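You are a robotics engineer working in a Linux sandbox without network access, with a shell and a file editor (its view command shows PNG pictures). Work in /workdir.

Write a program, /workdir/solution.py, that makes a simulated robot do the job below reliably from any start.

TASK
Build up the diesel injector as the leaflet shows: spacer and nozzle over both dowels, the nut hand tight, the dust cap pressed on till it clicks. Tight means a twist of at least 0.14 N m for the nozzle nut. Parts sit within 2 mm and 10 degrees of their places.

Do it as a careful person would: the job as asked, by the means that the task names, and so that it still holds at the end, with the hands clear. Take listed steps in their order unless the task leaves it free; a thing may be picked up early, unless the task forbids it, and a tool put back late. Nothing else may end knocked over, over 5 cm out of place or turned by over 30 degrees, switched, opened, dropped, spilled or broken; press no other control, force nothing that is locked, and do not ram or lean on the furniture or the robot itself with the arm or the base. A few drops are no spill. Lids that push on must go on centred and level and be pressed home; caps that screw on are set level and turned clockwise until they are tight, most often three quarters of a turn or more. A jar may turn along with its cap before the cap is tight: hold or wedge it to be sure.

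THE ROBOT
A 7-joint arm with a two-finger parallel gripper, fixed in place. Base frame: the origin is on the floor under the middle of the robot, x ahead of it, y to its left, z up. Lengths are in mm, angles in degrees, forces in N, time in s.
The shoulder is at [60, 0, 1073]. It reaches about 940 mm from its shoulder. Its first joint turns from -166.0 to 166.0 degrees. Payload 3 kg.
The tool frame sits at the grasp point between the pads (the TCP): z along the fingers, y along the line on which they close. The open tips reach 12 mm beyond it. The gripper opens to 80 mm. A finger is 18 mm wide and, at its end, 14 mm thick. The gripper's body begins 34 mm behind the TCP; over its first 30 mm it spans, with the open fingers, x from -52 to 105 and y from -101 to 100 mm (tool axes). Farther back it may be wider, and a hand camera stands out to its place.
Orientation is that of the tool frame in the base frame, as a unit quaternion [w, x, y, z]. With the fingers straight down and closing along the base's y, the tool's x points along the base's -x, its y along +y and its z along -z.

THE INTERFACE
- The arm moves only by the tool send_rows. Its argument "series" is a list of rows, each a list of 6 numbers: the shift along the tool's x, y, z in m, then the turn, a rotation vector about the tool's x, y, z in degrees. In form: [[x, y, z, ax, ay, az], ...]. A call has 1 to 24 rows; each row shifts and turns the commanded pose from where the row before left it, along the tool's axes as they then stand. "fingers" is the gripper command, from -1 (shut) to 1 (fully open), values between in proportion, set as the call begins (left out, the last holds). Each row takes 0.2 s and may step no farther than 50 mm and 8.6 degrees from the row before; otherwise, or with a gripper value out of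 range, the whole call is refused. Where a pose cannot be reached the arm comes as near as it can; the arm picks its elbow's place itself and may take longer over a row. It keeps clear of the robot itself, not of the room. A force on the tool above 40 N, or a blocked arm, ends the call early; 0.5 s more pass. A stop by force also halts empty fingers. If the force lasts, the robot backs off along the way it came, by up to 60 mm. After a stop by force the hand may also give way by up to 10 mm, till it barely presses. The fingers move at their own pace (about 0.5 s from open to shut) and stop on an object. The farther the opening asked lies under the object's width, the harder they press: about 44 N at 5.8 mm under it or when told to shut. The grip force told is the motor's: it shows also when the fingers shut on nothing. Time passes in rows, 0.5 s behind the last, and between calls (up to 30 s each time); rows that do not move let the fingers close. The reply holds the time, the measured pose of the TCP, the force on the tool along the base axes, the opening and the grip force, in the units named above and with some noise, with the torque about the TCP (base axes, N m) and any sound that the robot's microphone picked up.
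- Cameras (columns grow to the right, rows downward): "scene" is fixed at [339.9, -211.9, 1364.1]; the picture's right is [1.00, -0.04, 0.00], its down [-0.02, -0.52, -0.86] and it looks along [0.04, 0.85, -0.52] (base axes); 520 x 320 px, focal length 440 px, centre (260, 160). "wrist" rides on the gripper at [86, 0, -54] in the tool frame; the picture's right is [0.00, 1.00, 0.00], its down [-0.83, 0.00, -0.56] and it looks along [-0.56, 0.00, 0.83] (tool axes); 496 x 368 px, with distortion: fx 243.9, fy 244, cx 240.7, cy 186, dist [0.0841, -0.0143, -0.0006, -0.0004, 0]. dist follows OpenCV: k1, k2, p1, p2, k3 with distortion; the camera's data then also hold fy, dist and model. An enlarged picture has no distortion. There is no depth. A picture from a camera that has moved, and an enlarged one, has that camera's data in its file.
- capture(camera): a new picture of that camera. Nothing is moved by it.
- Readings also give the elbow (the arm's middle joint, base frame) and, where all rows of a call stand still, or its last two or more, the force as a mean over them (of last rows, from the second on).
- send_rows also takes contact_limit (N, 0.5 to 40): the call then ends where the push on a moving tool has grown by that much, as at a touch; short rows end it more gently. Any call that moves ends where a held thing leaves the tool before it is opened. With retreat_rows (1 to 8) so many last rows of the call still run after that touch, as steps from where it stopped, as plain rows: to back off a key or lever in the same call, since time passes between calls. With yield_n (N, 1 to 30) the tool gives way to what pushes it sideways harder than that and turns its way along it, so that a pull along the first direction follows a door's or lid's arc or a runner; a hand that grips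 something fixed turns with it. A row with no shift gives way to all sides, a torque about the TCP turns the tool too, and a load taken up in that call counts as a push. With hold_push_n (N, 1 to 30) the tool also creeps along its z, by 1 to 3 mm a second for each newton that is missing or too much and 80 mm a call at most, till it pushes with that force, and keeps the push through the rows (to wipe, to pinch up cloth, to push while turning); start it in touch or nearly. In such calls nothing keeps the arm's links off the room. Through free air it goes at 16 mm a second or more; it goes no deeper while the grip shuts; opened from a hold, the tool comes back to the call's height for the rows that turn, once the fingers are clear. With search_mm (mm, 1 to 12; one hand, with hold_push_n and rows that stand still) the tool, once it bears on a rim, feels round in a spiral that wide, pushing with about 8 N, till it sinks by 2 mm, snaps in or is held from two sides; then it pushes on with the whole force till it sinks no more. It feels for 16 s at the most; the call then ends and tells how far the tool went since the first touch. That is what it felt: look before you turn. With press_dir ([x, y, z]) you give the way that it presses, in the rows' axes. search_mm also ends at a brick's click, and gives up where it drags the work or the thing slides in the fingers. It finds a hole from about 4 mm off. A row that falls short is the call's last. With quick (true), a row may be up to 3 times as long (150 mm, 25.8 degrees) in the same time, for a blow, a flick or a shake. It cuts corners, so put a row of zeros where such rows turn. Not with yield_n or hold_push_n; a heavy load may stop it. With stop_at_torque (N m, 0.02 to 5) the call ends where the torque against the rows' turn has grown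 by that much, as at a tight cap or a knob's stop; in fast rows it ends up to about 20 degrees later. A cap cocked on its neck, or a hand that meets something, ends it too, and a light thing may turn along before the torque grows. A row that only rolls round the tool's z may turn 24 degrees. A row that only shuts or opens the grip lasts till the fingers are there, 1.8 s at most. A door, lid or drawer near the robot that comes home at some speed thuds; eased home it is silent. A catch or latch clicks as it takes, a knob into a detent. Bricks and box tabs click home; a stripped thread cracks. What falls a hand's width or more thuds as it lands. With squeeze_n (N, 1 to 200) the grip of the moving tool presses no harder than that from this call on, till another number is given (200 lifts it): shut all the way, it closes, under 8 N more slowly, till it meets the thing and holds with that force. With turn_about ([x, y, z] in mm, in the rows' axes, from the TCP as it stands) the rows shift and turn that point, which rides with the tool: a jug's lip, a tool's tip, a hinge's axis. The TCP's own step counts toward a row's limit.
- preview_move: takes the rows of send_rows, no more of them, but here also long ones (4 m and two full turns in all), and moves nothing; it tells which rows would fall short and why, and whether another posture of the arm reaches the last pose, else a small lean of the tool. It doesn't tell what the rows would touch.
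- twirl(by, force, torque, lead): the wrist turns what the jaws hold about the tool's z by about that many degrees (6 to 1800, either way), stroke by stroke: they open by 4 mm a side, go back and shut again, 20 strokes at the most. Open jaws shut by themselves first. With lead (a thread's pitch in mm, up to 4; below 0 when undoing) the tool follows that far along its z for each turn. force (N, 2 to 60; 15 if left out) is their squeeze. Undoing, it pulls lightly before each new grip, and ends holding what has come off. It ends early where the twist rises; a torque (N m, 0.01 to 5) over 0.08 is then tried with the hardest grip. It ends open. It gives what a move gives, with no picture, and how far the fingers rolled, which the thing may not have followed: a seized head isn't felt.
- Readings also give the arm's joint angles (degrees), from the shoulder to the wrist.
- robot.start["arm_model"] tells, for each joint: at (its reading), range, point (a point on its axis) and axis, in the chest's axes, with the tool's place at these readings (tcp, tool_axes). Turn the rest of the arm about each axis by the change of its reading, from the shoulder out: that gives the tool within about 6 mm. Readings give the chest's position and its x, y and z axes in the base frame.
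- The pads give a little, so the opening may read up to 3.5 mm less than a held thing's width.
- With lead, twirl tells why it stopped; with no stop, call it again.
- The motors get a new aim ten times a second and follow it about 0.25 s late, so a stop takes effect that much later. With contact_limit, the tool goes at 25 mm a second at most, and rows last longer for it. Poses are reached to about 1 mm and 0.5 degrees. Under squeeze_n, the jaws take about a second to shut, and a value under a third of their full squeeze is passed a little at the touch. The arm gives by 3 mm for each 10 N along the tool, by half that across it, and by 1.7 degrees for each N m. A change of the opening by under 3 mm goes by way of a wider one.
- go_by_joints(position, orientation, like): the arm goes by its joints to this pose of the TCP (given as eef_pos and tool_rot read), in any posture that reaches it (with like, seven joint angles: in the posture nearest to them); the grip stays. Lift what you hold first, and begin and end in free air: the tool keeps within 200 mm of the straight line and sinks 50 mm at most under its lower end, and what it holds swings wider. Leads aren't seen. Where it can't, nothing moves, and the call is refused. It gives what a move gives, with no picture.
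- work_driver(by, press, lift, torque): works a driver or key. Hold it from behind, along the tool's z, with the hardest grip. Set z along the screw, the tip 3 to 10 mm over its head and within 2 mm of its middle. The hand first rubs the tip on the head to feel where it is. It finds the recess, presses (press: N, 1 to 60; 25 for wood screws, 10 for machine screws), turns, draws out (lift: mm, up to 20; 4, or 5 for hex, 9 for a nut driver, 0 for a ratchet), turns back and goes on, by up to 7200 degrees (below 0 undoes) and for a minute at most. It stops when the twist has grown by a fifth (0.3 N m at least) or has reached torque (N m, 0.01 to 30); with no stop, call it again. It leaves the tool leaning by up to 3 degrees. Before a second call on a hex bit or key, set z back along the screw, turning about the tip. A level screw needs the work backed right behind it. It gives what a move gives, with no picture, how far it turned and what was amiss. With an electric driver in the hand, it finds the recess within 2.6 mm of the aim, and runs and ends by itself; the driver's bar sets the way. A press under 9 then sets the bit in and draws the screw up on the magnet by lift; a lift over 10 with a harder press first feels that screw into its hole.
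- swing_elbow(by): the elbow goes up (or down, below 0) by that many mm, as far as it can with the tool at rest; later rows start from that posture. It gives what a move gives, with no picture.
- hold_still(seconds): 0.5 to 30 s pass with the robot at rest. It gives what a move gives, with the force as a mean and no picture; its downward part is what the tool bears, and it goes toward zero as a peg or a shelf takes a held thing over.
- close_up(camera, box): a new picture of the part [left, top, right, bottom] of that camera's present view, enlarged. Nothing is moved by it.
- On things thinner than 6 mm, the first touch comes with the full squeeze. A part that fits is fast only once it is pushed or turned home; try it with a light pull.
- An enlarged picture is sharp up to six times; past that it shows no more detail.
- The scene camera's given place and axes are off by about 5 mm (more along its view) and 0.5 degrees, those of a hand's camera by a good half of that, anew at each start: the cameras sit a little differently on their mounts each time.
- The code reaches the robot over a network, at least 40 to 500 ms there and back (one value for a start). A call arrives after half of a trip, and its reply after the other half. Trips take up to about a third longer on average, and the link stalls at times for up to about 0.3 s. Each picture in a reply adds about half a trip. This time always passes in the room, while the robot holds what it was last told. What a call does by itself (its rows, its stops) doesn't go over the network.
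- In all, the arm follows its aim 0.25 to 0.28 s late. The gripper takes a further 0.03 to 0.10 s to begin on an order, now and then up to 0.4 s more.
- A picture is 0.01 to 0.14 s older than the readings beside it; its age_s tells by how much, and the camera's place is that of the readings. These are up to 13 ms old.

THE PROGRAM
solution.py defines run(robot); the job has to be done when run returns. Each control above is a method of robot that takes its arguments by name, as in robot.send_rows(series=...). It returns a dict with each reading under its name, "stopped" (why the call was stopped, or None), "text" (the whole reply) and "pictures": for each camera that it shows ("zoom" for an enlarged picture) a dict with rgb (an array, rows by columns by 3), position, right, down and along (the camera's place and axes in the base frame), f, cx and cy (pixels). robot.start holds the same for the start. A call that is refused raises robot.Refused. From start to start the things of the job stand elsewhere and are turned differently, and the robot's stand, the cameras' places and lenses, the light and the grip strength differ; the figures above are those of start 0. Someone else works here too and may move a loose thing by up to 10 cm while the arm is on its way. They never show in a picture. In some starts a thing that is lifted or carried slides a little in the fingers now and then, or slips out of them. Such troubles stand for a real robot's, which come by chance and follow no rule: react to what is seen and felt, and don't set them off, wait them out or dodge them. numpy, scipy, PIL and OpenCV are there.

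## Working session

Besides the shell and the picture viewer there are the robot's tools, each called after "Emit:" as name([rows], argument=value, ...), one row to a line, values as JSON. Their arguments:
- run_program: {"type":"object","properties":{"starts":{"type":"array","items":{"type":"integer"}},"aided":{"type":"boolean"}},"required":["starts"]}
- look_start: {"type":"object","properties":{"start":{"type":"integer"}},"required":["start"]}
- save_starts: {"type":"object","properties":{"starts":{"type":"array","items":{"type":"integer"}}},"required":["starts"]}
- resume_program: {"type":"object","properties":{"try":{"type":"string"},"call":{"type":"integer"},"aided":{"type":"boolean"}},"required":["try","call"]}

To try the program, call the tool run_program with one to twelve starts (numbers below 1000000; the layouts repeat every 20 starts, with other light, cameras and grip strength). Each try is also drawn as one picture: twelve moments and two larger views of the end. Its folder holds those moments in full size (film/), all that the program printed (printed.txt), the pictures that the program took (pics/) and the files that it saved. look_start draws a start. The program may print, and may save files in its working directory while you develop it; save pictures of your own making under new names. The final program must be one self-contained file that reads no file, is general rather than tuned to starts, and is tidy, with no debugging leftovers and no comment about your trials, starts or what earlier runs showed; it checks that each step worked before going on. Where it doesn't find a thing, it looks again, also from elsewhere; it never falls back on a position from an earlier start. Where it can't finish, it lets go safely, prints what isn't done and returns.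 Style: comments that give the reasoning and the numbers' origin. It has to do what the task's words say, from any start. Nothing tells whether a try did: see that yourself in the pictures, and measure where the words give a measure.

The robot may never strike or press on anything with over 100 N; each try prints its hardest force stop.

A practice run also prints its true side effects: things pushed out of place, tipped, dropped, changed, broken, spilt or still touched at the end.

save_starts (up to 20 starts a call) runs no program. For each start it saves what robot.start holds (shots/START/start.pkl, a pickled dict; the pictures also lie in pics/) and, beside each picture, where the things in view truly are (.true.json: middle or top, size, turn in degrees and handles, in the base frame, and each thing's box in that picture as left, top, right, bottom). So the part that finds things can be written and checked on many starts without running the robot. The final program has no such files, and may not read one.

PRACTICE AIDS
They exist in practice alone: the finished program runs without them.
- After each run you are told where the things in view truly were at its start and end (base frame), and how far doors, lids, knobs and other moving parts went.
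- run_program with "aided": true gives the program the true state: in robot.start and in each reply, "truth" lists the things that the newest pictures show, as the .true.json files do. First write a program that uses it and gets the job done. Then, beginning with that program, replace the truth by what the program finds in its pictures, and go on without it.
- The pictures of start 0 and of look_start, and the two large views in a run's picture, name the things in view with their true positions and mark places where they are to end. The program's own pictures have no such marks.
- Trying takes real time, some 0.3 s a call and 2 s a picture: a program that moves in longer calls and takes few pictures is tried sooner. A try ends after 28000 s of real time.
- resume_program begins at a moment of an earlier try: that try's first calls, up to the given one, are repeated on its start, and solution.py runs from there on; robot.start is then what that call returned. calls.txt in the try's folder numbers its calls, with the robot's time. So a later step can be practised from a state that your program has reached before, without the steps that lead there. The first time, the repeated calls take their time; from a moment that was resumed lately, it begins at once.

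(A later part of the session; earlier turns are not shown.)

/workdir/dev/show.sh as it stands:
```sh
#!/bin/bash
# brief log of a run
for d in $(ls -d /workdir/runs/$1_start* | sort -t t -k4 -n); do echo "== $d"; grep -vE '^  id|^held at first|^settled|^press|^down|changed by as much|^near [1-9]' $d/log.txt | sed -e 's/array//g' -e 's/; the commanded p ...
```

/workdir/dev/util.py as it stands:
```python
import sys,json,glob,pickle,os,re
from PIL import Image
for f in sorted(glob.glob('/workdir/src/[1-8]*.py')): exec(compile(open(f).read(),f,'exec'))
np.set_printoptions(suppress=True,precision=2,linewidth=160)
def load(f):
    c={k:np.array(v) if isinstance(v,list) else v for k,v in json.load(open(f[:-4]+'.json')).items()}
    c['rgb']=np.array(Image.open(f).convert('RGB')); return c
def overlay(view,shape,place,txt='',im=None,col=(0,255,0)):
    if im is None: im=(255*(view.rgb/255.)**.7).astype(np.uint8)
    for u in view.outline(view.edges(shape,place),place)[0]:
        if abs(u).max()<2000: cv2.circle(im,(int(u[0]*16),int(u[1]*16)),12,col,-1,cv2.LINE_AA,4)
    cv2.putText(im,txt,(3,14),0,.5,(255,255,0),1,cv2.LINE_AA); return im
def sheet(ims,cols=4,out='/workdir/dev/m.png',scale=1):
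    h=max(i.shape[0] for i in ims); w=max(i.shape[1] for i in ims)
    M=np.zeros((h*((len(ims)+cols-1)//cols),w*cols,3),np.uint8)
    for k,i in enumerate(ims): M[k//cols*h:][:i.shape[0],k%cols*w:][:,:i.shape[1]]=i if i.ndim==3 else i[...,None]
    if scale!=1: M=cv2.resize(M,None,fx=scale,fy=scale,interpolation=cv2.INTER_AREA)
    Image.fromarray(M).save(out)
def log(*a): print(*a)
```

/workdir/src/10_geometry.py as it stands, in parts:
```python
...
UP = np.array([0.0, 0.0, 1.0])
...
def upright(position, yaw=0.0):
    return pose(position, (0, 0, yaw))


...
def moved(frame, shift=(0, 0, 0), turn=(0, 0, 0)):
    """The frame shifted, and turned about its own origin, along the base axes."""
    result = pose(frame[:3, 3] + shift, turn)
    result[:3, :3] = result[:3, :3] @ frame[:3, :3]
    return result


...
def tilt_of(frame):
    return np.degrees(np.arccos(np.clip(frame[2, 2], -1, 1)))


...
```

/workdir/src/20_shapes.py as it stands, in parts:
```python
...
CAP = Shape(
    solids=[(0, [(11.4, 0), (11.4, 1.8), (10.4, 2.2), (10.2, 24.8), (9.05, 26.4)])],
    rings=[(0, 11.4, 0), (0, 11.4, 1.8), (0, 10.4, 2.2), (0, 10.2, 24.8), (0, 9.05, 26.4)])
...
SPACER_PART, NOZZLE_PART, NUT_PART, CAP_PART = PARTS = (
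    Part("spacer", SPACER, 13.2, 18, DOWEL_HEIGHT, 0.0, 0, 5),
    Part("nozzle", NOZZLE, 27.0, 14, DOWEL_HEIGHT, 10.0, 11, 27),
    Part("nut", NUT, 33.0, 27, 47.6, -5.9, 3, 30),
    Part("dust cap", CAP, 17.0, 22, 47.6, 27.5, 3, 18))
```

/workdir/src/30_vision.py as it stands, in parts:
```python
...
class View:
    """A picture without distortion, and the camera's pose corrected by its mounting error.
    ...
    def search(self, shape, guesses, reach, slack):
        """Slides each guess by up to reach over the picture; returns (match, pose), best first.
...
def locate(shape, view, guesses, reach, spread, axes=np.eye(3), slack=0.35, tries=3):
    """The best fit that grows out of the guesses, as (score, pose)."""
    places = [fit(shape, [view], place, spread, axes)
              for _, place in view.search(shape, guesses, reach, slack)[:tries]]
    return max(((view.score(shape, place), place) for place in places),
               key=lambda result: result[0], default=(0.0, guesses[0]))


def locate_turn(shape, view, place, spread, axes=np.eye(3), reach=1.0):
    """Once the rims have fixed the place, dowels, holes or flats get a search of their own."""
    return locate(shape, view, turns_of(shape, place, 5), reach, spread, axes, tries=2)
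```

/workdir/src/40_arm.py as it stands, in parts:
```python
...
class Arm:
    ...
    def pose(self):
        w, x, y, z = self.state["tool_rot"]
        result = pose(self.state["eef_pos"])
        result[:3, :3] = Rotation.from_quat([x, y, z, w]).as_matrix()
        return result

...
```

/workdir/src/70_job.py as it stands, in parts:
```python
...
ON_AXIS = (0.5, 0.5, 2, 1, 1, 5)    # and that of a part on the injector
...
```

```bash
cd /workdir; dev/show.sh 019 130 | grep -vE '^LS|^DONE|^twirl|^  > twirl|^above \[\([1-9]|snap|^height -?0\.[0-4]' | sed -e "s/'//g" -e 's/\.0,/,/g' -e 's/\.0\]/]/g' -e 's/  */ /g'
```

```text
== /workdir/runs/019_start15
survey 39.3 0 [(spacer, [288, 430, 745], 0), (nozzle, [292, 799, 758], 0), (nut, [353, 311, 763], 0), (du
choose 17.7 34.0 wrist 45 lean 0 rank 0
grip 17.1 [ 0.12 -0.75 12.86] at [287.52 431.01 739.74] -58.7 0
held 1.13 [ 0.14 0.46 13.78] [ 0.52 -0.39 1. ]
held 1.11 [ 0.34 0.11 13.44] [-0.04 -0.06 0.07]
height 15.96
held 1.18 [ 0.17 0.2 13.73] [ 1.73 0.84 -179.93]
held 0.88 [ 0.02 0.36 13.65] [-0.16 -0.14 -0.04]
on injector spacer 0.92 [-0.34 0.39 -0.29] 0.4 -0.3
survey 101.7 0 [(nozzle, [293, 799, 758], 0), (nut, [353, 311, 763], 0), (dust cap, [496, 582, 754], 0)]
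choose 20.9 16.8 wrist 175 lean 24 rank 0
grip 7.4 [-10.04 -1.31 25.46] at [290.47 798.52 739.76] 85.6 0
held 1.17 [-8.96 0.37 25.63] [-0. -0.37 0.25]
held 1.14 [-9.14 0.44 25.67] [-0.1 -0.1 0.13]
held 1.16 [-9.03 0.27 25.85] [-0.1 -0.06 0.3 ]
on injector nozzle 1.38 [-0.41 0.31 10.36] 0.8 -1.5
survey 183.2 1 [(nut, [353, 309, 762], 0), (dust cap, [495, 581, 754], 0)]
choose 42.4 33.9 wrist 37 lean 0 rank 0
 late [-3.29 -0.92 -3.46]
 short [-3.19 -1.02 -3.16] time_s: 190.5 | eef_pos: [349.6, 308.4, 824.6] | tool_rot: [0.001, -0.629, 0.778, 0] | contact_force
survey 230.3 1 [(nut, [353, 309, 762], 0), (dust cap, [495, 581, 754], 0)]
choose 43.8 33.5 wrist 96 lean 0 rank 0
 late [3.79 1.94 4.09]
 short [3.29 2.14 3.99] time_s: 237.4 | eef_pos: [356.1, 311.6, 963.9] | tool_rot: [0.002, 0.932, -0.362, -0.002] | contact_force
 late [-3.8 -1.45 -3.91]
 short [-3.6 -1.85 -4.01] time_s: 243.4 | eef_pos: [197.9, 567.9, 1095.9] | tool_rot: [0.003, -0.216, 0.976, 0.002] | contact_fo
 late [ 0.54 -2.41 4.09]
 short [ 0.24 -2.01 3.89] time_s: 246.9 | eef_pos: [469.4, 298, 1103.8] | tool_rot: [-0.002, -0.534, 0.846, -0.001] | contact_
 late [ 5.2 -1.08 -0.81]
 short [ 5.2 -1.18 -1.21] time_s: 250.7 | eef_pos: [200.1, 688.8, 1098.7] | tool_rot: [0.002, -0.462, 0.887, -0.002] | contact_f
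 late [-4.04 0.73 -3.51]
 short [-4.14 1.63 -3.31] time_s: 255.0 | eef_pos: [585.2, 294.1, 1096.6] | tool_rot: [-0.001, -0.299, 0.954, 0.002] | contact_f
survey 258.0 4 [(nut, [353, 311, 763], 0)]
choose 49.2 33.3 wrist -24 lean 0 rank 0
 late [-3.46 -3.08 0.79]
 short [-3.56 -3.18 0.99] time_s: 305.2 | eef_pos: [348.8, 308.1, 785.7] | tool_rot: [-0.001, -0.147, 0.989, 0] | contact_forc
 late [ 1.8 4.6 -1.31]
 short [ 2. 4.8 -1.31] time_s: 308.7 | eef_pos: [350.8, 312.9, 958.6] | tool_rot: [-0.001, -0.147, 0.989, 0] | contact_forc
survey 312.2 1 [(nut, [353, 312, 762], 0), (dust cap, [496, 583, 754], 0)]
choose 48.8 32.9 wrist 155 lean 0 rank 0
grip 23.7 [-1.07 -2.42 34. ] at [351.65 311.02 739.6 ] -13.2 0
held 1.17 [ 0.06 0.04 34.22] [0.18 0.12 0.47]
held 1.1 [-0.02 0.23 33.63] [ -0.03 0.15 -59.93]
held 0.94 [-0.56 0.23 34.12] [ 0.06 0.01 -59.92]
 > send_rows 353.8 stopped in row 1: the force on the tool passed its limit at 40 N (the readings are from after the stop) None [
on injector nut 1.13 [ 0.13 0.48 -6.2 ] 0.2 -6.9
on injector nut 0.97 [ 0.47 0.11 -12.34] 0.2 3.2
survey 510.1 1 [(dust cap, [495, 581, 754], 0)]
choose 11.0 29.2 wrist 180 lean 0 rank 0
grip 20.6 [-0.93 1.03 17.03] at [494.27 582.45 740.16] 0.0 0
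held 1.17 [-0.05 0.41 16.96] [-0.39 0.15 0. ]
held 1.18 [-0.22 0.43 17.15] [ 0.26 -0.04 -0.01]
height 4.03
held 1.17 [-0.24 0.12 17. ] [-0.05 0.05 0.08]
held 1.16 [-0.09 0.46 17.16] [-0.03 -0.06 0. ]
height 4.02
held 1.17 [-0.25 0.12 17.02] [0.11 0.01 0.16]
held 1.15 [-0.41 0.29 16.7 ] [-0.1 -0.06 0. ]
on injector dust cap 1.29 [ 0.01 0.18 26.23] 0.2 -0.0
== /workdir/runs/019_start16
survey 44.9 0 [(spacer, [301, 632, 745], 0), (nozzle, [337, 723, 758], 0), (nut, [516, 390, 767], 0), (du
choose 13.3 33.0 wrist 67 lean 0 rank 0
grip 17.1 [-0.4 -0.02 13.6 ] at [301.59 633.72 740.9 ] -8.5 0
held 1.12 [-0.88 0.17 14.3 ] [ 0.01 0.09 -0.19]
held 0.78 [-0.82 -0.14 14.46] [-0.09 0.03 -0.09]
on injector spacer 0.87 [ 0.64 -0.3 -0.47] 0.3 -0.3
survey 110.2 0 [(nozzle, [337, 723, 758], 0), (nut, [515, 390, 767], 0), (dust cap, [319, 320, 754], 0)]
choose 22.8 22.5 wrist -9 lean 12 rank 0
grip 7.4 [ 6.71 -0.38 32.17] at [336.91 724.66 740.64] 116.7 0
held 1.05 [ 5.93 -0.13 32.67] [-0.51 0.04 -0.88]
held 1.06 [ 5.89 -0.1 32.62] [ 0.69 -0.05 0.86]
height 5.36
held 0.86 [ 5.81 -0.45 32.48] [-0.28 0.09 -0.11]
held 1.01 [ 5.97 0.22 32.57] [ -37.48 0.14 -175.26]
on injector nozzle 1.4 [ 0.06 -0.91 9.92] 0.1 -0.1
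survey 176.6 0 [(nut, [515, 390, 767], 0), (dust cap, [319, 320, 754], 0)]
choose 24.8 33.1 wrist 131 lean 0 rank 0
grip 23.6 [-1.6 0.02 33.4 ] at [517.07 391.72 744.61] 75.6 0
held 1.03 [-1.2 -0.17 33.55] [-0.01 0.14 -0.19]
held 0.9 [-1.71 -0.41 33.83] [0.11 0.38 1.59]
on injector nut 1.06 [ 0.2 -0.4 -6.27] 0.3 -4.0
on injector nut 1.07 [ -0.14 -0.17 -12.34] 0.5 -3.9
survey 360.8 0 [(dust cap, [319, 320, 754], 0)]
choose 33.2 34.0 wrist 45 lean 0 rank 0
grip 19.8 [-0.44 -0.09 17.34] at [320.39 321.74 740.46] 0.0 0
held 1.14 [-0.18 0.09 17.08] [-0.13 0.49 0.01]
held 1.09 [-0.67 0.18 17.43] [ 0.1 0.11 -0.01]
height 3.97
held 1.05 [-0.42 -0.1 17.27] [ 0.01 -0.03 0.16]
held 1.08 [-0.57 0.21 17.51] [ 0. 0.03 -0. ]
on injector dust cap 1.29 [-0.08 -0.42 26.14] 0.5 0.0
== /workdir/runs/019_start17
 late [ 3.17 -3.84 0.7 ]
 short [ 3.17 -3.84 0.6 ] time_s: 7.7 | eef_pos: [417.2, 509.1, 906.6] | tool_rot: [0.002, -0.423, 0.906, 0.001] | contact_force
 late [-3.86 3.38 -0.5 ]
 late [-3.37 4.61 -1.19]
 short [-3.17 4.61 -1.19] time_s: 21.7 | eef_pos: [409.3, 516.6, 876.8] | tool_rot: [-0.001, 0.168, 0.986, -0.001] | contact_for
survey 39.6 0 [(spacer, [531, 568, 746], 0), (nozzle, [339, 696, 763], 0), (nut, [376, 379, 763], 0), (du
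choose 9.3 29.0 wrist 12 lean 0 rank 0
 late [-1.12 5.27 1.61]
 short [-1.22 4.77 1.11] time_s: 53.9 | eef_pos: [529.6, 572.5, 810] | tool_rot: [-0.001, -0.495, 0.869, 0] | contact_force
 late [ 1.7 -3.5 1.71]
 late [-1.02 -5.55 -3.09]
 short [-1.12 -5.35 -2.69] time_s: 60.8 | eef_pos: [314.7, 407, 1097.7] | tool_rot: [0.001, -0.389, 0.921, 0] | contact_force
 late [ 5.13 -1.13 -1.89]
 short [ 5.53 -1.43 -1.89] time_s: 63.4 | eef_pos: [206.2, 565, 1098.5] | tool_rot: [0, -0.222, 0.975, -0.003] | contact_forc
survey 67.0 2 [(spacer, [529, 567, 746], 0), (nozzle, [338, 696, 763], 0), (nut, [375, 378, 763], 0), (du
choose 8.6 27.3 wrist 171 lean 0 rank 0
 late [-4.52 0.93 3.51]
 short [-4.32 0.63 3.61] time_s: 76.2 | eef_pos: [496.5, 435, 1034] | tool_rot: [-0.003, 0.946, -0.325, -0.003] | contact_f
survey 82.0 0 [(spacer, [534, 567, 746], 0), (nozzle, [341, 696, 763], 0), (nut, [378, 378, 762], 0), (du
choose 18.2 27.0 wrist 142 lean 12 rank 0
grip 17.3 [-4.12 0.12 13.33] at [527.97 563.94 740. ] 48.8 0
held 1.16 [-4.11 0.22 13.03] [ 0.2 -0.59 0.05]
held 0.8 [-3.11 0.07 12.93] [-0.03 0.72 0.17]
on injector spacer 0.99 [ 0.08 -0.68 0.27] 0.6 -0.3
survey 135.5 0 [(nozzle, [339, 696, 764], 0), (nut, [376, 379, 763], 0), (dust cap, [606, 496, 754], 0)]
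choose 13.4 26.0 wrist 50 lean 0 rank 0
grip 7.5 [ 0.26 -1.26 32.7 ] at [338.16 694.74 743.6 ] -107.7 0
 late [ 0.44 -5.34 -2.38]
 short [ 0.34 -4.94 -2.28] time_s: 156.3 | eef_pos: [338.5, 689.8, 916.1] | tool_rot: [0, 0.832, -0.556, 0] | contact_force: 
choose 19.5 33.9 wrist 56 lean 0 rank 0
put down [249.77 503.03 773.08] 1.63782182658682e-05
 late [-3.17 5.27 2.02]
 short [-3.27 5.57 1.52] time_s: 165.1 | eef_pos: [246.5, 508.6, 828.6] | tool_rot: [0.002, 0.866, -0.501, 0] | contact_force
survey 171.3 0 [(nozzle, [250, 506, 758], 0), (nut, [375, 378, 763], 0), (dust cap, [605, 496, 754], 0)]
choose 18.5 33.9 wrist 36 lean 0 rank 0
 late [ 5.06 -3.68 -0.39]
 short [ 4.26 -3.58 -0.59] time_s: 181.3 | eef_pos: [254.6, 502.4, 959.8] | tool_rot: [-0.002, 0.764, -0.645, 0.002] | contact_fo
survey 186.3 0 [(nozzle, [250, 506, 758], 0), (nut, [376, 379, 763], 0), (dust cap, [605, 496, 754], 0)]
choose 18.0 33.7 wrist 16 lean 0 rank 0
grip 8.0 [ 0.53 -2.13 27.22] at [248.74 506.06 740.08] -100.8 0
held 1.21 [ 0.84 0.23 27.24] [ 0.26 -0.77 -0.11]
held 1.15 [ 0.85 0.14 27.25] [0.02 0.26 0.15]
held 1.09 [ 0.75 0.26 27.19] [-0.06 -0.12 0.08]
on injector nozzle 1.33 [ 0.13 -0.27 10.03] 0.9 -1.0
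survey 230.1 0 [(nut, [376, 379, 763], 0), (dust cap, [606, 496, 754], 0)]
choose 27.8 33.9 wrist 56 lean 0 rank 0
grip 24.2 [ 0.1 0.05 32.53] at [372.73 377.94 739.67] 11.8 0
held 1.16 [ 0.89 0.03 31.9 ] [ 0.3 -0.2 1.15]
held 0.99 [ 0.72 -0.17 32.16] [ 0.15 -0.17 0.07]
on injector nut 1.07 [ 0.2 0.68 -6.79] 0.3 -11.8
on injector nut 0.97 [ 0.26 0.71 -12.34] 0.4 -12.4
survey 407.2 0 [(dust cap, [606, 496, 754], 0)]
choose 24.0 33.7 wrist 11 lean 0 rank 0
grip 20.3 [-1.76 0.94 15.48] at [602.16 492.69 740.53] -0.0 0
held 1.15 [-1.64 0.08 15.31] [ 0.57 -0.1 -0.07]
held 1.14 [-1.81 -0.14 15.26] [-0.13 -0.09 -0.01]
on injector dust cap 1.27 [ 0.08 0.21 26.27] 0.3 -0.0
== /workdir/runs/019_start3
survey 37.7 0 [(spacer, [325, 604, 745], 0), (nozzle, [124, 456, 757], 0), (nut, [434, 571, 762], 0), (du
choose 3.2 18.4 wrist 126 lean 0 rank 0
near -0.23 [ 4.17 -3.85 -0.16]
survey 79.8 0 [(spacer, [364, 546, 745], 0), (nozzle, [124, 456, 757], 0), (nut, [433, 570, 762], 0), (du
choose 13.3 32.7 wrist -20 lean 0 rank 0
grip 17.3 [ 0.41 0.54 12.74] at [363.85 544.29 739.36] -43.7 0
held 1.07 [ 0.78 0.03 12.55] [-0.09 -0.4 -0.06]
held 0.71 [ 0.88 0.06 12.69] [-0.27 0.21 -0.27]
on injector spacer 0.83 [ 0.29 0.44 -0.41] 0.7 -0.1
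survey 130.8 0 [(nozzle, [124, 456, 757], 0), (nut, [433, 570, 762], 0), (dust cap, [555, 319, 757], 0)]
choose 41.8 34.0 wrist 40 lean 0 rank 0
 late [-3.83 -2.12 -3.7 ]
 short [-3.93 -2.02 -3.7 ] time_s: 141.1 | eef_pos: [119.7, 453.6, 956.1] | tool_rot: [0, 0.844, -0.536, -0.001] | contact_forc
 late [2.52 3.21 2. ]
 short [2.22 3.51 1.9 ] time_s: 146.4 | eef_pos: [246.4, 346.7, 1101.7] | tool_rot: [0.001, -0.383, 0.924, 0] | contact_force: 
survey 149.0 1 [(nozzle, [125, 455, 758], 0), (nut, [435, 570, 762], 0), (dust cap, [556, 319, 757], 0)]
choose 42.4 33.8 wrist 20 lean 0 rank 0
grip 8.0 [-1.39 0.89 26.85] at [123.63 455.21 739.55] -85.4 0
held 1.15 [-1.1 -0.17 26.86] [-0.13 -0.49 -0.45]
 late [ 1.4 -4.23 -1.77]
 short [ 1.7 -4.13 -1.37] time_s: 172.0 | eef_pos: [345.4, 437.3, 891.6] | tool_rot: [0.004, 0.922, -0.388, 0.004] | contact_for
held 1.13 [-1.25 -0.16 26.78] [-0.12 0.26 0.34]
on injector nozzle 1.32 [-0.59 0.53 9.75] 0.7 -0.7
survey 189.1 0 [(nut, [433, 571, 762], 0), (dust cap, [555, 320, 757], 0)]
choose 4.7 24.2 wrist -10 lean 0 rank 0
grip 23.8 [ 0.89 0.3 33.81] at [432.51 568.42 739.59] 13.8 0
held 1.18 [ 1.72 -0.37 33.77] [ 0.02 -0.05 0.07]
held 0.95 [ 1.07 0.03 34.05] [-0.23 -0.26 -0.23]
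on injector nut 0.98 [-0.08 0.69 -6.32] 0.2 -7.8
on injector nut 1.02 [ -0.74 0.14 -12.18] 0.3 -7.3
survey 353.2 0 [(dust cap, [555, 320, 757], 0)]
choose 4.0 17.4 wrist 80 lean 12 rank 0
near 0.85 [0.04 0.01 0.27]
grip 20.6 [ 3.06 0.5 16.76] at [553.66 318.18 743.77] 0.0 0
held 1.13 [ 3.05 -0.3 16.23] [-0.4 -0.13 0.68]
held 1.16 [ 2.93 -0.08 16.19] [ 0.05 0.02 -0.17]
on injector dust cap 1.3 [ 0.01 0.19 26.19] 0.1 -0.0
== /workdir/runs/019_start4
 late [-4.54 0.02 -2.75]
 short [-4.34 0.22 -2.45] time_s: 44.4 | eef_pos: [680.4, 117.4, 1027.3] | tool_rot: [0.008, -0.603, 0.797, -0.004] | contact_fo
survey 48.8 1 [(spacer, [562, 220, 744], 0), (nozzle, [682, 41, 758], 0), (nut, [855, -126, 764], 0), (du
choose 28.8 34.0 wrist 42 lean 0 rank 0
grip 17.0 [ 0.36 1.44 13.79] at [560.72 221.33 739.2 ] 93.5 0
 > send_rows 82.0 stopped in row 6: the held thing left the tool None [-0.5, -0.6, 0.6] 0.0
on injector spacer 0.02 [-0.41 -0.78 0.3 ] 0.5 -33.8
on injector spacer 0.1 [-0.42 -0.83 0.34] 0.6 -33.8
on injector spacer -0.05 [-0.67 -2.1 -0.06] 0.7 79.3
on injector spacer -0.03 [-0.64 -2.13 0.28] 0.4 79.7
survey 149.1 1 [(spacer, [666, 146, 744], 0), (nozzle, [682, 41, 758], 0), (nut, [854, -120, 766], 0), (d
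choose 11.3 30.4 wrist -46 lean 0 rank 0
grip 17.3 [-0.42 0.37 12.83] at [664.55 146.88 739.47] -103.2 0
held 1.1 [ 0.1 -0.1 12.45] [ 0.18 -0.41 0.18]
held 0.7 [-0.07 -0. 12.48] [-0.08 -0.03 -0.36]
on injector spacer 0.86 [0.26 0.14 0.45] 0.3 0.3
survey 251.9 1 [(nozzle, [683, 42, 758], 0), (nut, [854, -120, 766], 0), (dust cap, [850, 115, 754], 0)]
choose 12.8 32.3 wrist 1 lean 0 rank 0
grip 7.9 [ 1.03 -1.23 27.58] at [682.06 43.79 738.92] 4.0 0
held 1.17 [ 2.17 -0.07 26.9 ] [ 0.21 -0.35 -0.33]
held 1.17 [ 1.84 -0.28 27.29] [ 0.01 -0.2 -0.15]
held 1.17 [ 1.69 -0.07 27.28] [ 0.04 -0.3 0.02]
on injector nozzle 1.22 [0.48 0.05 9.81] 0.9 0.2
survey 358.1 1 [(nut, [854, -120, 766], 0), (dust cap, [850, 115, 754], 0)]
choose 9.6 15.3 wrist -4 lean 12 rank 0
grip 24.0 [ 7.17 -0.25 32.23] at [ 850.93 -117.21 743.68] 75.8 0
held 1.09 [ 7.35 -0.38 32.25] [ 0.08 0.07 -0.37]
held 0.84 [ 7.57 -0.46 32.39] [-0.02 -0.01 0.29]
on injector nut 1.06 [ 0.31 0.27 -5.91] 0.5 -6.4
on injector nut 0.96 [ 0.62 0.24 -12.34] 0.4 -6.5
survey 570.9 1 [(dust cap, [850, 115, 754], 0)]
choose 14.7 5.3 wrist 142 lean 0 rank 0
grip 20.4 [-0.58 0.34 16.95] at [847.85 118.15 739.35] -0.0 0
held 1.11 [-0.88 -0.48 16.35] [ 0.93 -0.22 -0.6 ]
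held 1.1 [-0.72 -0.66 16.27] [-0.12 0.06 -0. ]
height -0.53
on injector dust cap 1.25 [-0.21 -0.03 26.15] 0.3 -0.0
== /workdir/runs/019_start8
survey 37.2 0 [(spacer, [569, 614, 745], 0), (nozzle, [526, 353, 758], 0), (nut, [674, 502, 762], 0), (du
choose 0.3 -11.3 wrist 146 lean 24 rank 0
grip 16.8 [-7.57 -0.59 15.04] at [565.8 610. 739.88] 103.3 0
held 0.99 [-7.6 0.47 15.25] [ 0.13 -0.84 0.36]
held 0.75 [-7.75 0.37 15.5 ] [ 0.22 -0.44 -0.2 ]
height -0.56
on injector spacer 0.93 [ 0.84 1. -0.52] 1.0 -0.4
survey 98.2 0 [(nozzle, [526, 354, 758], 0), (nut, [674, 502, 762], 0), (dust cap, [554, 263, 753], 0)]
choose 13.3 28.1 wrist 26 lean 0 rank 0
grip 7.7 [ 1.31 0.43 32.93] at [522.92 352.21 738.67] 90.8 0
held 1.02 [ 1.12 0.24 32.28] [ 0.89 -1. -0.07]
held 0.99 [ 1.17 0.29 32.09] [-0.44 -0.52 0.14]
on injector nozzle 1.31 [-0.08 -0.02 10.09] 1.2 -1.2
survey 136.3 0 [(nut, [674, 502, 762], 0), (dust cap, [554, 262, 753], 0)]
choose 18.4 22.5 wrist 26 lean 12 rank 0
above []
survey 155.0 0 [(nut, [693, 436, 762], 0), (dust cap, [554, 263, 753], 0)]
choose 14.3 26.9 wrist 151 lean 12 rank 0
grip 23.9 [-6.4 -0.11 32.45] at [687.14 432.8 738.93] 30.9 0
held 1.25 [-6. 0.21 31.67] [ 0.35 -0.37 -0.65]
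held 1.04 [-6.05 0.11 32.35] [-0.1 -0.51 0.35]
height -0.64
on injector nut 0.97 [-0.02 0.95 -6.36] 0.6 -22.5
on injector nut 0.98 [ 0.01 0.76 -12.17] 0.6 -22.7
survey 326.2 0 [(dust cap, [553, 262, 753], 0)]
choose 16.8 33.8 wrist 25 lean 0 rank 0
grip 20.3 [-0.73 -0.91 17.1 ] at [550.81 261.05 739.1 ] -0.0 0
held 1.15 [-0.25 0.44 16.26] [-0.02 -0.18 -0. ]
held 1.11 [-0.38 0.44 16.37] [-0.01 -0.01 -0. ]
height -0.51
on injector dust cap 1.17 [ 0.24 -1.97 27.25] 1.6 0.1
```

```bash
cd /workdir && grep -A14 -n 'grip 23.7' runs/019_start15/log.txt | cut -c1-250 | tail -12; grep -E ' 35[0-9]\.[0-9] s' runs/019_start15/calls.txt; for k in 15 16; do grep -B4 -E '^height ([3-9]|1[0-9])' runs/019_start$k/log.txt | grep -E '^down|^height|^sett'; done; grep -hE '^settled|^down' runs/019_start{3,4,8,17}/log.txt | paste - - ; grep -h '^press' runs/019_start{8,15}/log.txt; ls runs/019_start8/pics/*.png | tail -4
```

```text
162-held at first 1.08
163-held 1.1 [-0.02  0.23 33.63] [ -0.03   0.15 -59.93]
164-settled [-0.23  0.11 -0.74]
165-  > send_rows 350.7 stopped in row 6: the force on the tool changed by as much as was asked; the commanded pose now lies on the row's line, as far along as the tool got None [-0.5, -0.2, -0.1] 23.7
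166-down [-0.13  0.11  0.06] [-0.5 -0.2 -0.1]
167-held at first 0.92
168-held 0.94 [-0.56  0.23 34.12] [  0.06   0.01 -59.92]
169-height -0.44
170-  > send_rows 353.8 stopped in row 1: the force on the tool passed its limit at 40 N (the readings are from after the stop); the commanded pose is now the measured one None [-0.3, 0.6, -0.5] 29.4
171-on injector nut 1.13 [ 0.13  0.48 -6.2 ] 0.2 -6.9
172-  > send_rows 360.4 stopped in row 2: the force on the tool changed by as much as was asked; the commanded pose now lies on the row's line, as far along as the tool got None [0.3, 0.6, -0.8] 29.4
173-twirl 434.9 [413.6 512.5 871.5] None
297 350.7 s send_rows
298 351.5 s send_rows
299 351.6 s close_up
300 353.8 s send_rows
301 354.9 s send_rows
302 355.7 s send_rows
303 356.5 s send_rows
304 356.6 s close_up
305 357.9 s send_rows
down [ 0.72  0.28 15.61] [-1.  -1.2 -0.2]
height 15.96
down [0.72 0.7  4.22] [-0.6 -0.8  1.3]
height 4.03
down [1.32 0.61 3.99] [-1.6 -1.1  1.4]
height 4.02
down [0.55 0.12 5.2 ] [-2.1 -0.1  0.1]
height 5.36
down [-0.08  0.37  4.32] [-0.5 -1.2  1.1]
height 3.97
settled [-0.33  0.85  0.85]	down [0.07 0.55 0.05] [-0.5  0.1  0.3]
settled [-0.2   0.17  0.33]	down [-0.4   0.67 -0.27] [ 0.2 -1.2  1.1]
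settled [-0.39  0.86  0.53]	down [ 0.21 -0.44 -0.07] [-1.4 -1.1  0.7]
settled [-0.08 -0.28  0.3 ]	down [ 0.42 -0.38 -0.2 ] [-1.   0.4  0.8]
settled [0.72 0.47 0.09]	down [0.22 0.47 0.09] [ 0.2 -1.7  1.7]
settled [-0.02  0.17  0.67]	down [ 0.48  0.07 -0.23] [-0.8  0.6  0.2]
settled [-0.5  -0.24  0.17]	down [-0.1   0.26 -0.03] [0.9 0.2 0.6]
settled [-0.37 -0.63  0.09]	down [ 0.43  0.27 -0.61] [-2.8 -0.5  4.8]
settled [-0.14  0.04 -0.08]	down [-0.04  0.84 -0.28] [ 0.7 -0.1  0.7]
settled [-0.07 -0.02  0.11]	down [-0.27 -0.02 -0.49] [-0.2  0.7  0.4]
settled [-0.23 -0.22 -0.07]	down [-0.03  0.38  0.03] [ 0.7  0.  -0.2]
settled [-0.02 -0.29  0.29]	down [-0.32 -0.39 -0.41] [ 1.  -0.8  0.8]
settled [-0.06  0.23 -0.09]	down [-0.06 -0.27 -0.09] [-0.3  0.2  0.7]
settled [ 0.03  0.02 -0.43]	down [-0.07 -0.28 -0.33] [0.3 0.3 0.6]
settled [-0.38 -0.38 -0.19]	down [-0.18 -0.08 -0.09] [0.1 0.4 0.4]
settled [-0.18 -0.15  0.  ]	down [-0.58  0.25 -0.3 ] [ 0.  -0.5  1. ]
press [-0.62 -0.29 -0.1 ] [ 1.1 -0.5  2.3]
press [-0.22  0.01 -0.2 ] [-0.8 -0.9  5. ]
press [-0.32  0.11 -0.3 ] [-0.3 -2.   8.3]
press [-0.22  0.21 -1.4 ] [-0.7 -2.7 10.4]
press [ 0.5  0.4 -0.1] [-1.  -0.3  3.7]
press [ 0.5  0.4 -0.2] [-1.2 -2.1  5.8]
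press [ 0.6  0.3 -0.2] [-2.1 -1.3  7.6]
press [ 0.7  0.4 -0.4] [-2.3 -2.9 10.4]
press [ 0.1 -0.  -1.2] [-0.5 -2.3  9.9]
runs/019_start8/pics/229_zoom.png
runs/019_start8/pics/235_zoom.png
runs/019_start8/pics/242_zoom.png
runs/019_start8/pics/252_zoom.png
```

```bash
cd /workdir && cat > dev/t13.py <<'E'
exec(open('/workdir/dev/util.py').read())
ims=[]
for d in ['runs/019_start8','runs/019_start4','runs/019_start3']:
    m=re.search(r'LS \[(.*?)\] (\S+) \[(.*?)\]',open(d+'/log.txt').read())
    body=upright(np.array(m[1].split(),float),float(m[2])); E=pose(np.array(m[3].split(),float))
    f=sorted(glob.glob(d+'/pics/*zoom.png'),key=lambda f:int(f.split('/')[-1].split('_')[0]))[-1]
    v=View(load(f),E); part=CAP_PART; shape=CAP
    guesses=[moved(body,h*UP) for h in range(26,35,2)]
    for sp in ON_AXIS,(.15,.15,2,.5,.5,5):
        _,place=locate(shape,v,guesses,1.5,sp); s,place=locate_turn(shape,v,place,sp)
        print(d,m[0],s,(place-body)[:3,3],tilt_of(place))
        ims.append(overlay(v,shape,place,'%.2f'%s))
sheet(ims[::2]+ims[1::2],3)
E
python3 dev/t13.py
```

```text
runs/019_start8 LS [554.78 442.08 845.85] 135.9 [-1.46 -0.61  3.86] 1.1713549823119558 [ 0.24 -2.   27.26] 1.681971214755799
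runs/019_start8 LS [554.78 442.08 845.85] 135.9 [-1.46 -0.61  3.86] 1.1488082005666338 [ 0.11  0.26 25.91] 0.18763326949035453
runs/019_start4 LS [755.39 119.33 845.75] 90.0 [ 3.89 -0.73  4.58] 1.2494865153422994 [-0.21 -0.02 26.16] 0.2597662170112329
runs/019_start4 LS [755.39 119.33 845.75] 90.0 [ 3.89 -0.73  4.58] 1.2549614020003352 [-0.18  0.02 26.12] 0.2557068021859177
runs/019_start3 LS [343.21 442.16 845.8 ] 135.0 [-0.72 -3.05  3.84] 1.29723959539047 [ 0.01  0.2  26.18] 0.07585212086220545
runs/019_start3 LS [343.21 442.16 845.8 ] 135.0 [-0.72 -3.05  3.84] 1.3023037695608368 [-0.01  0.31 26.09] 0.04975874439325946
```

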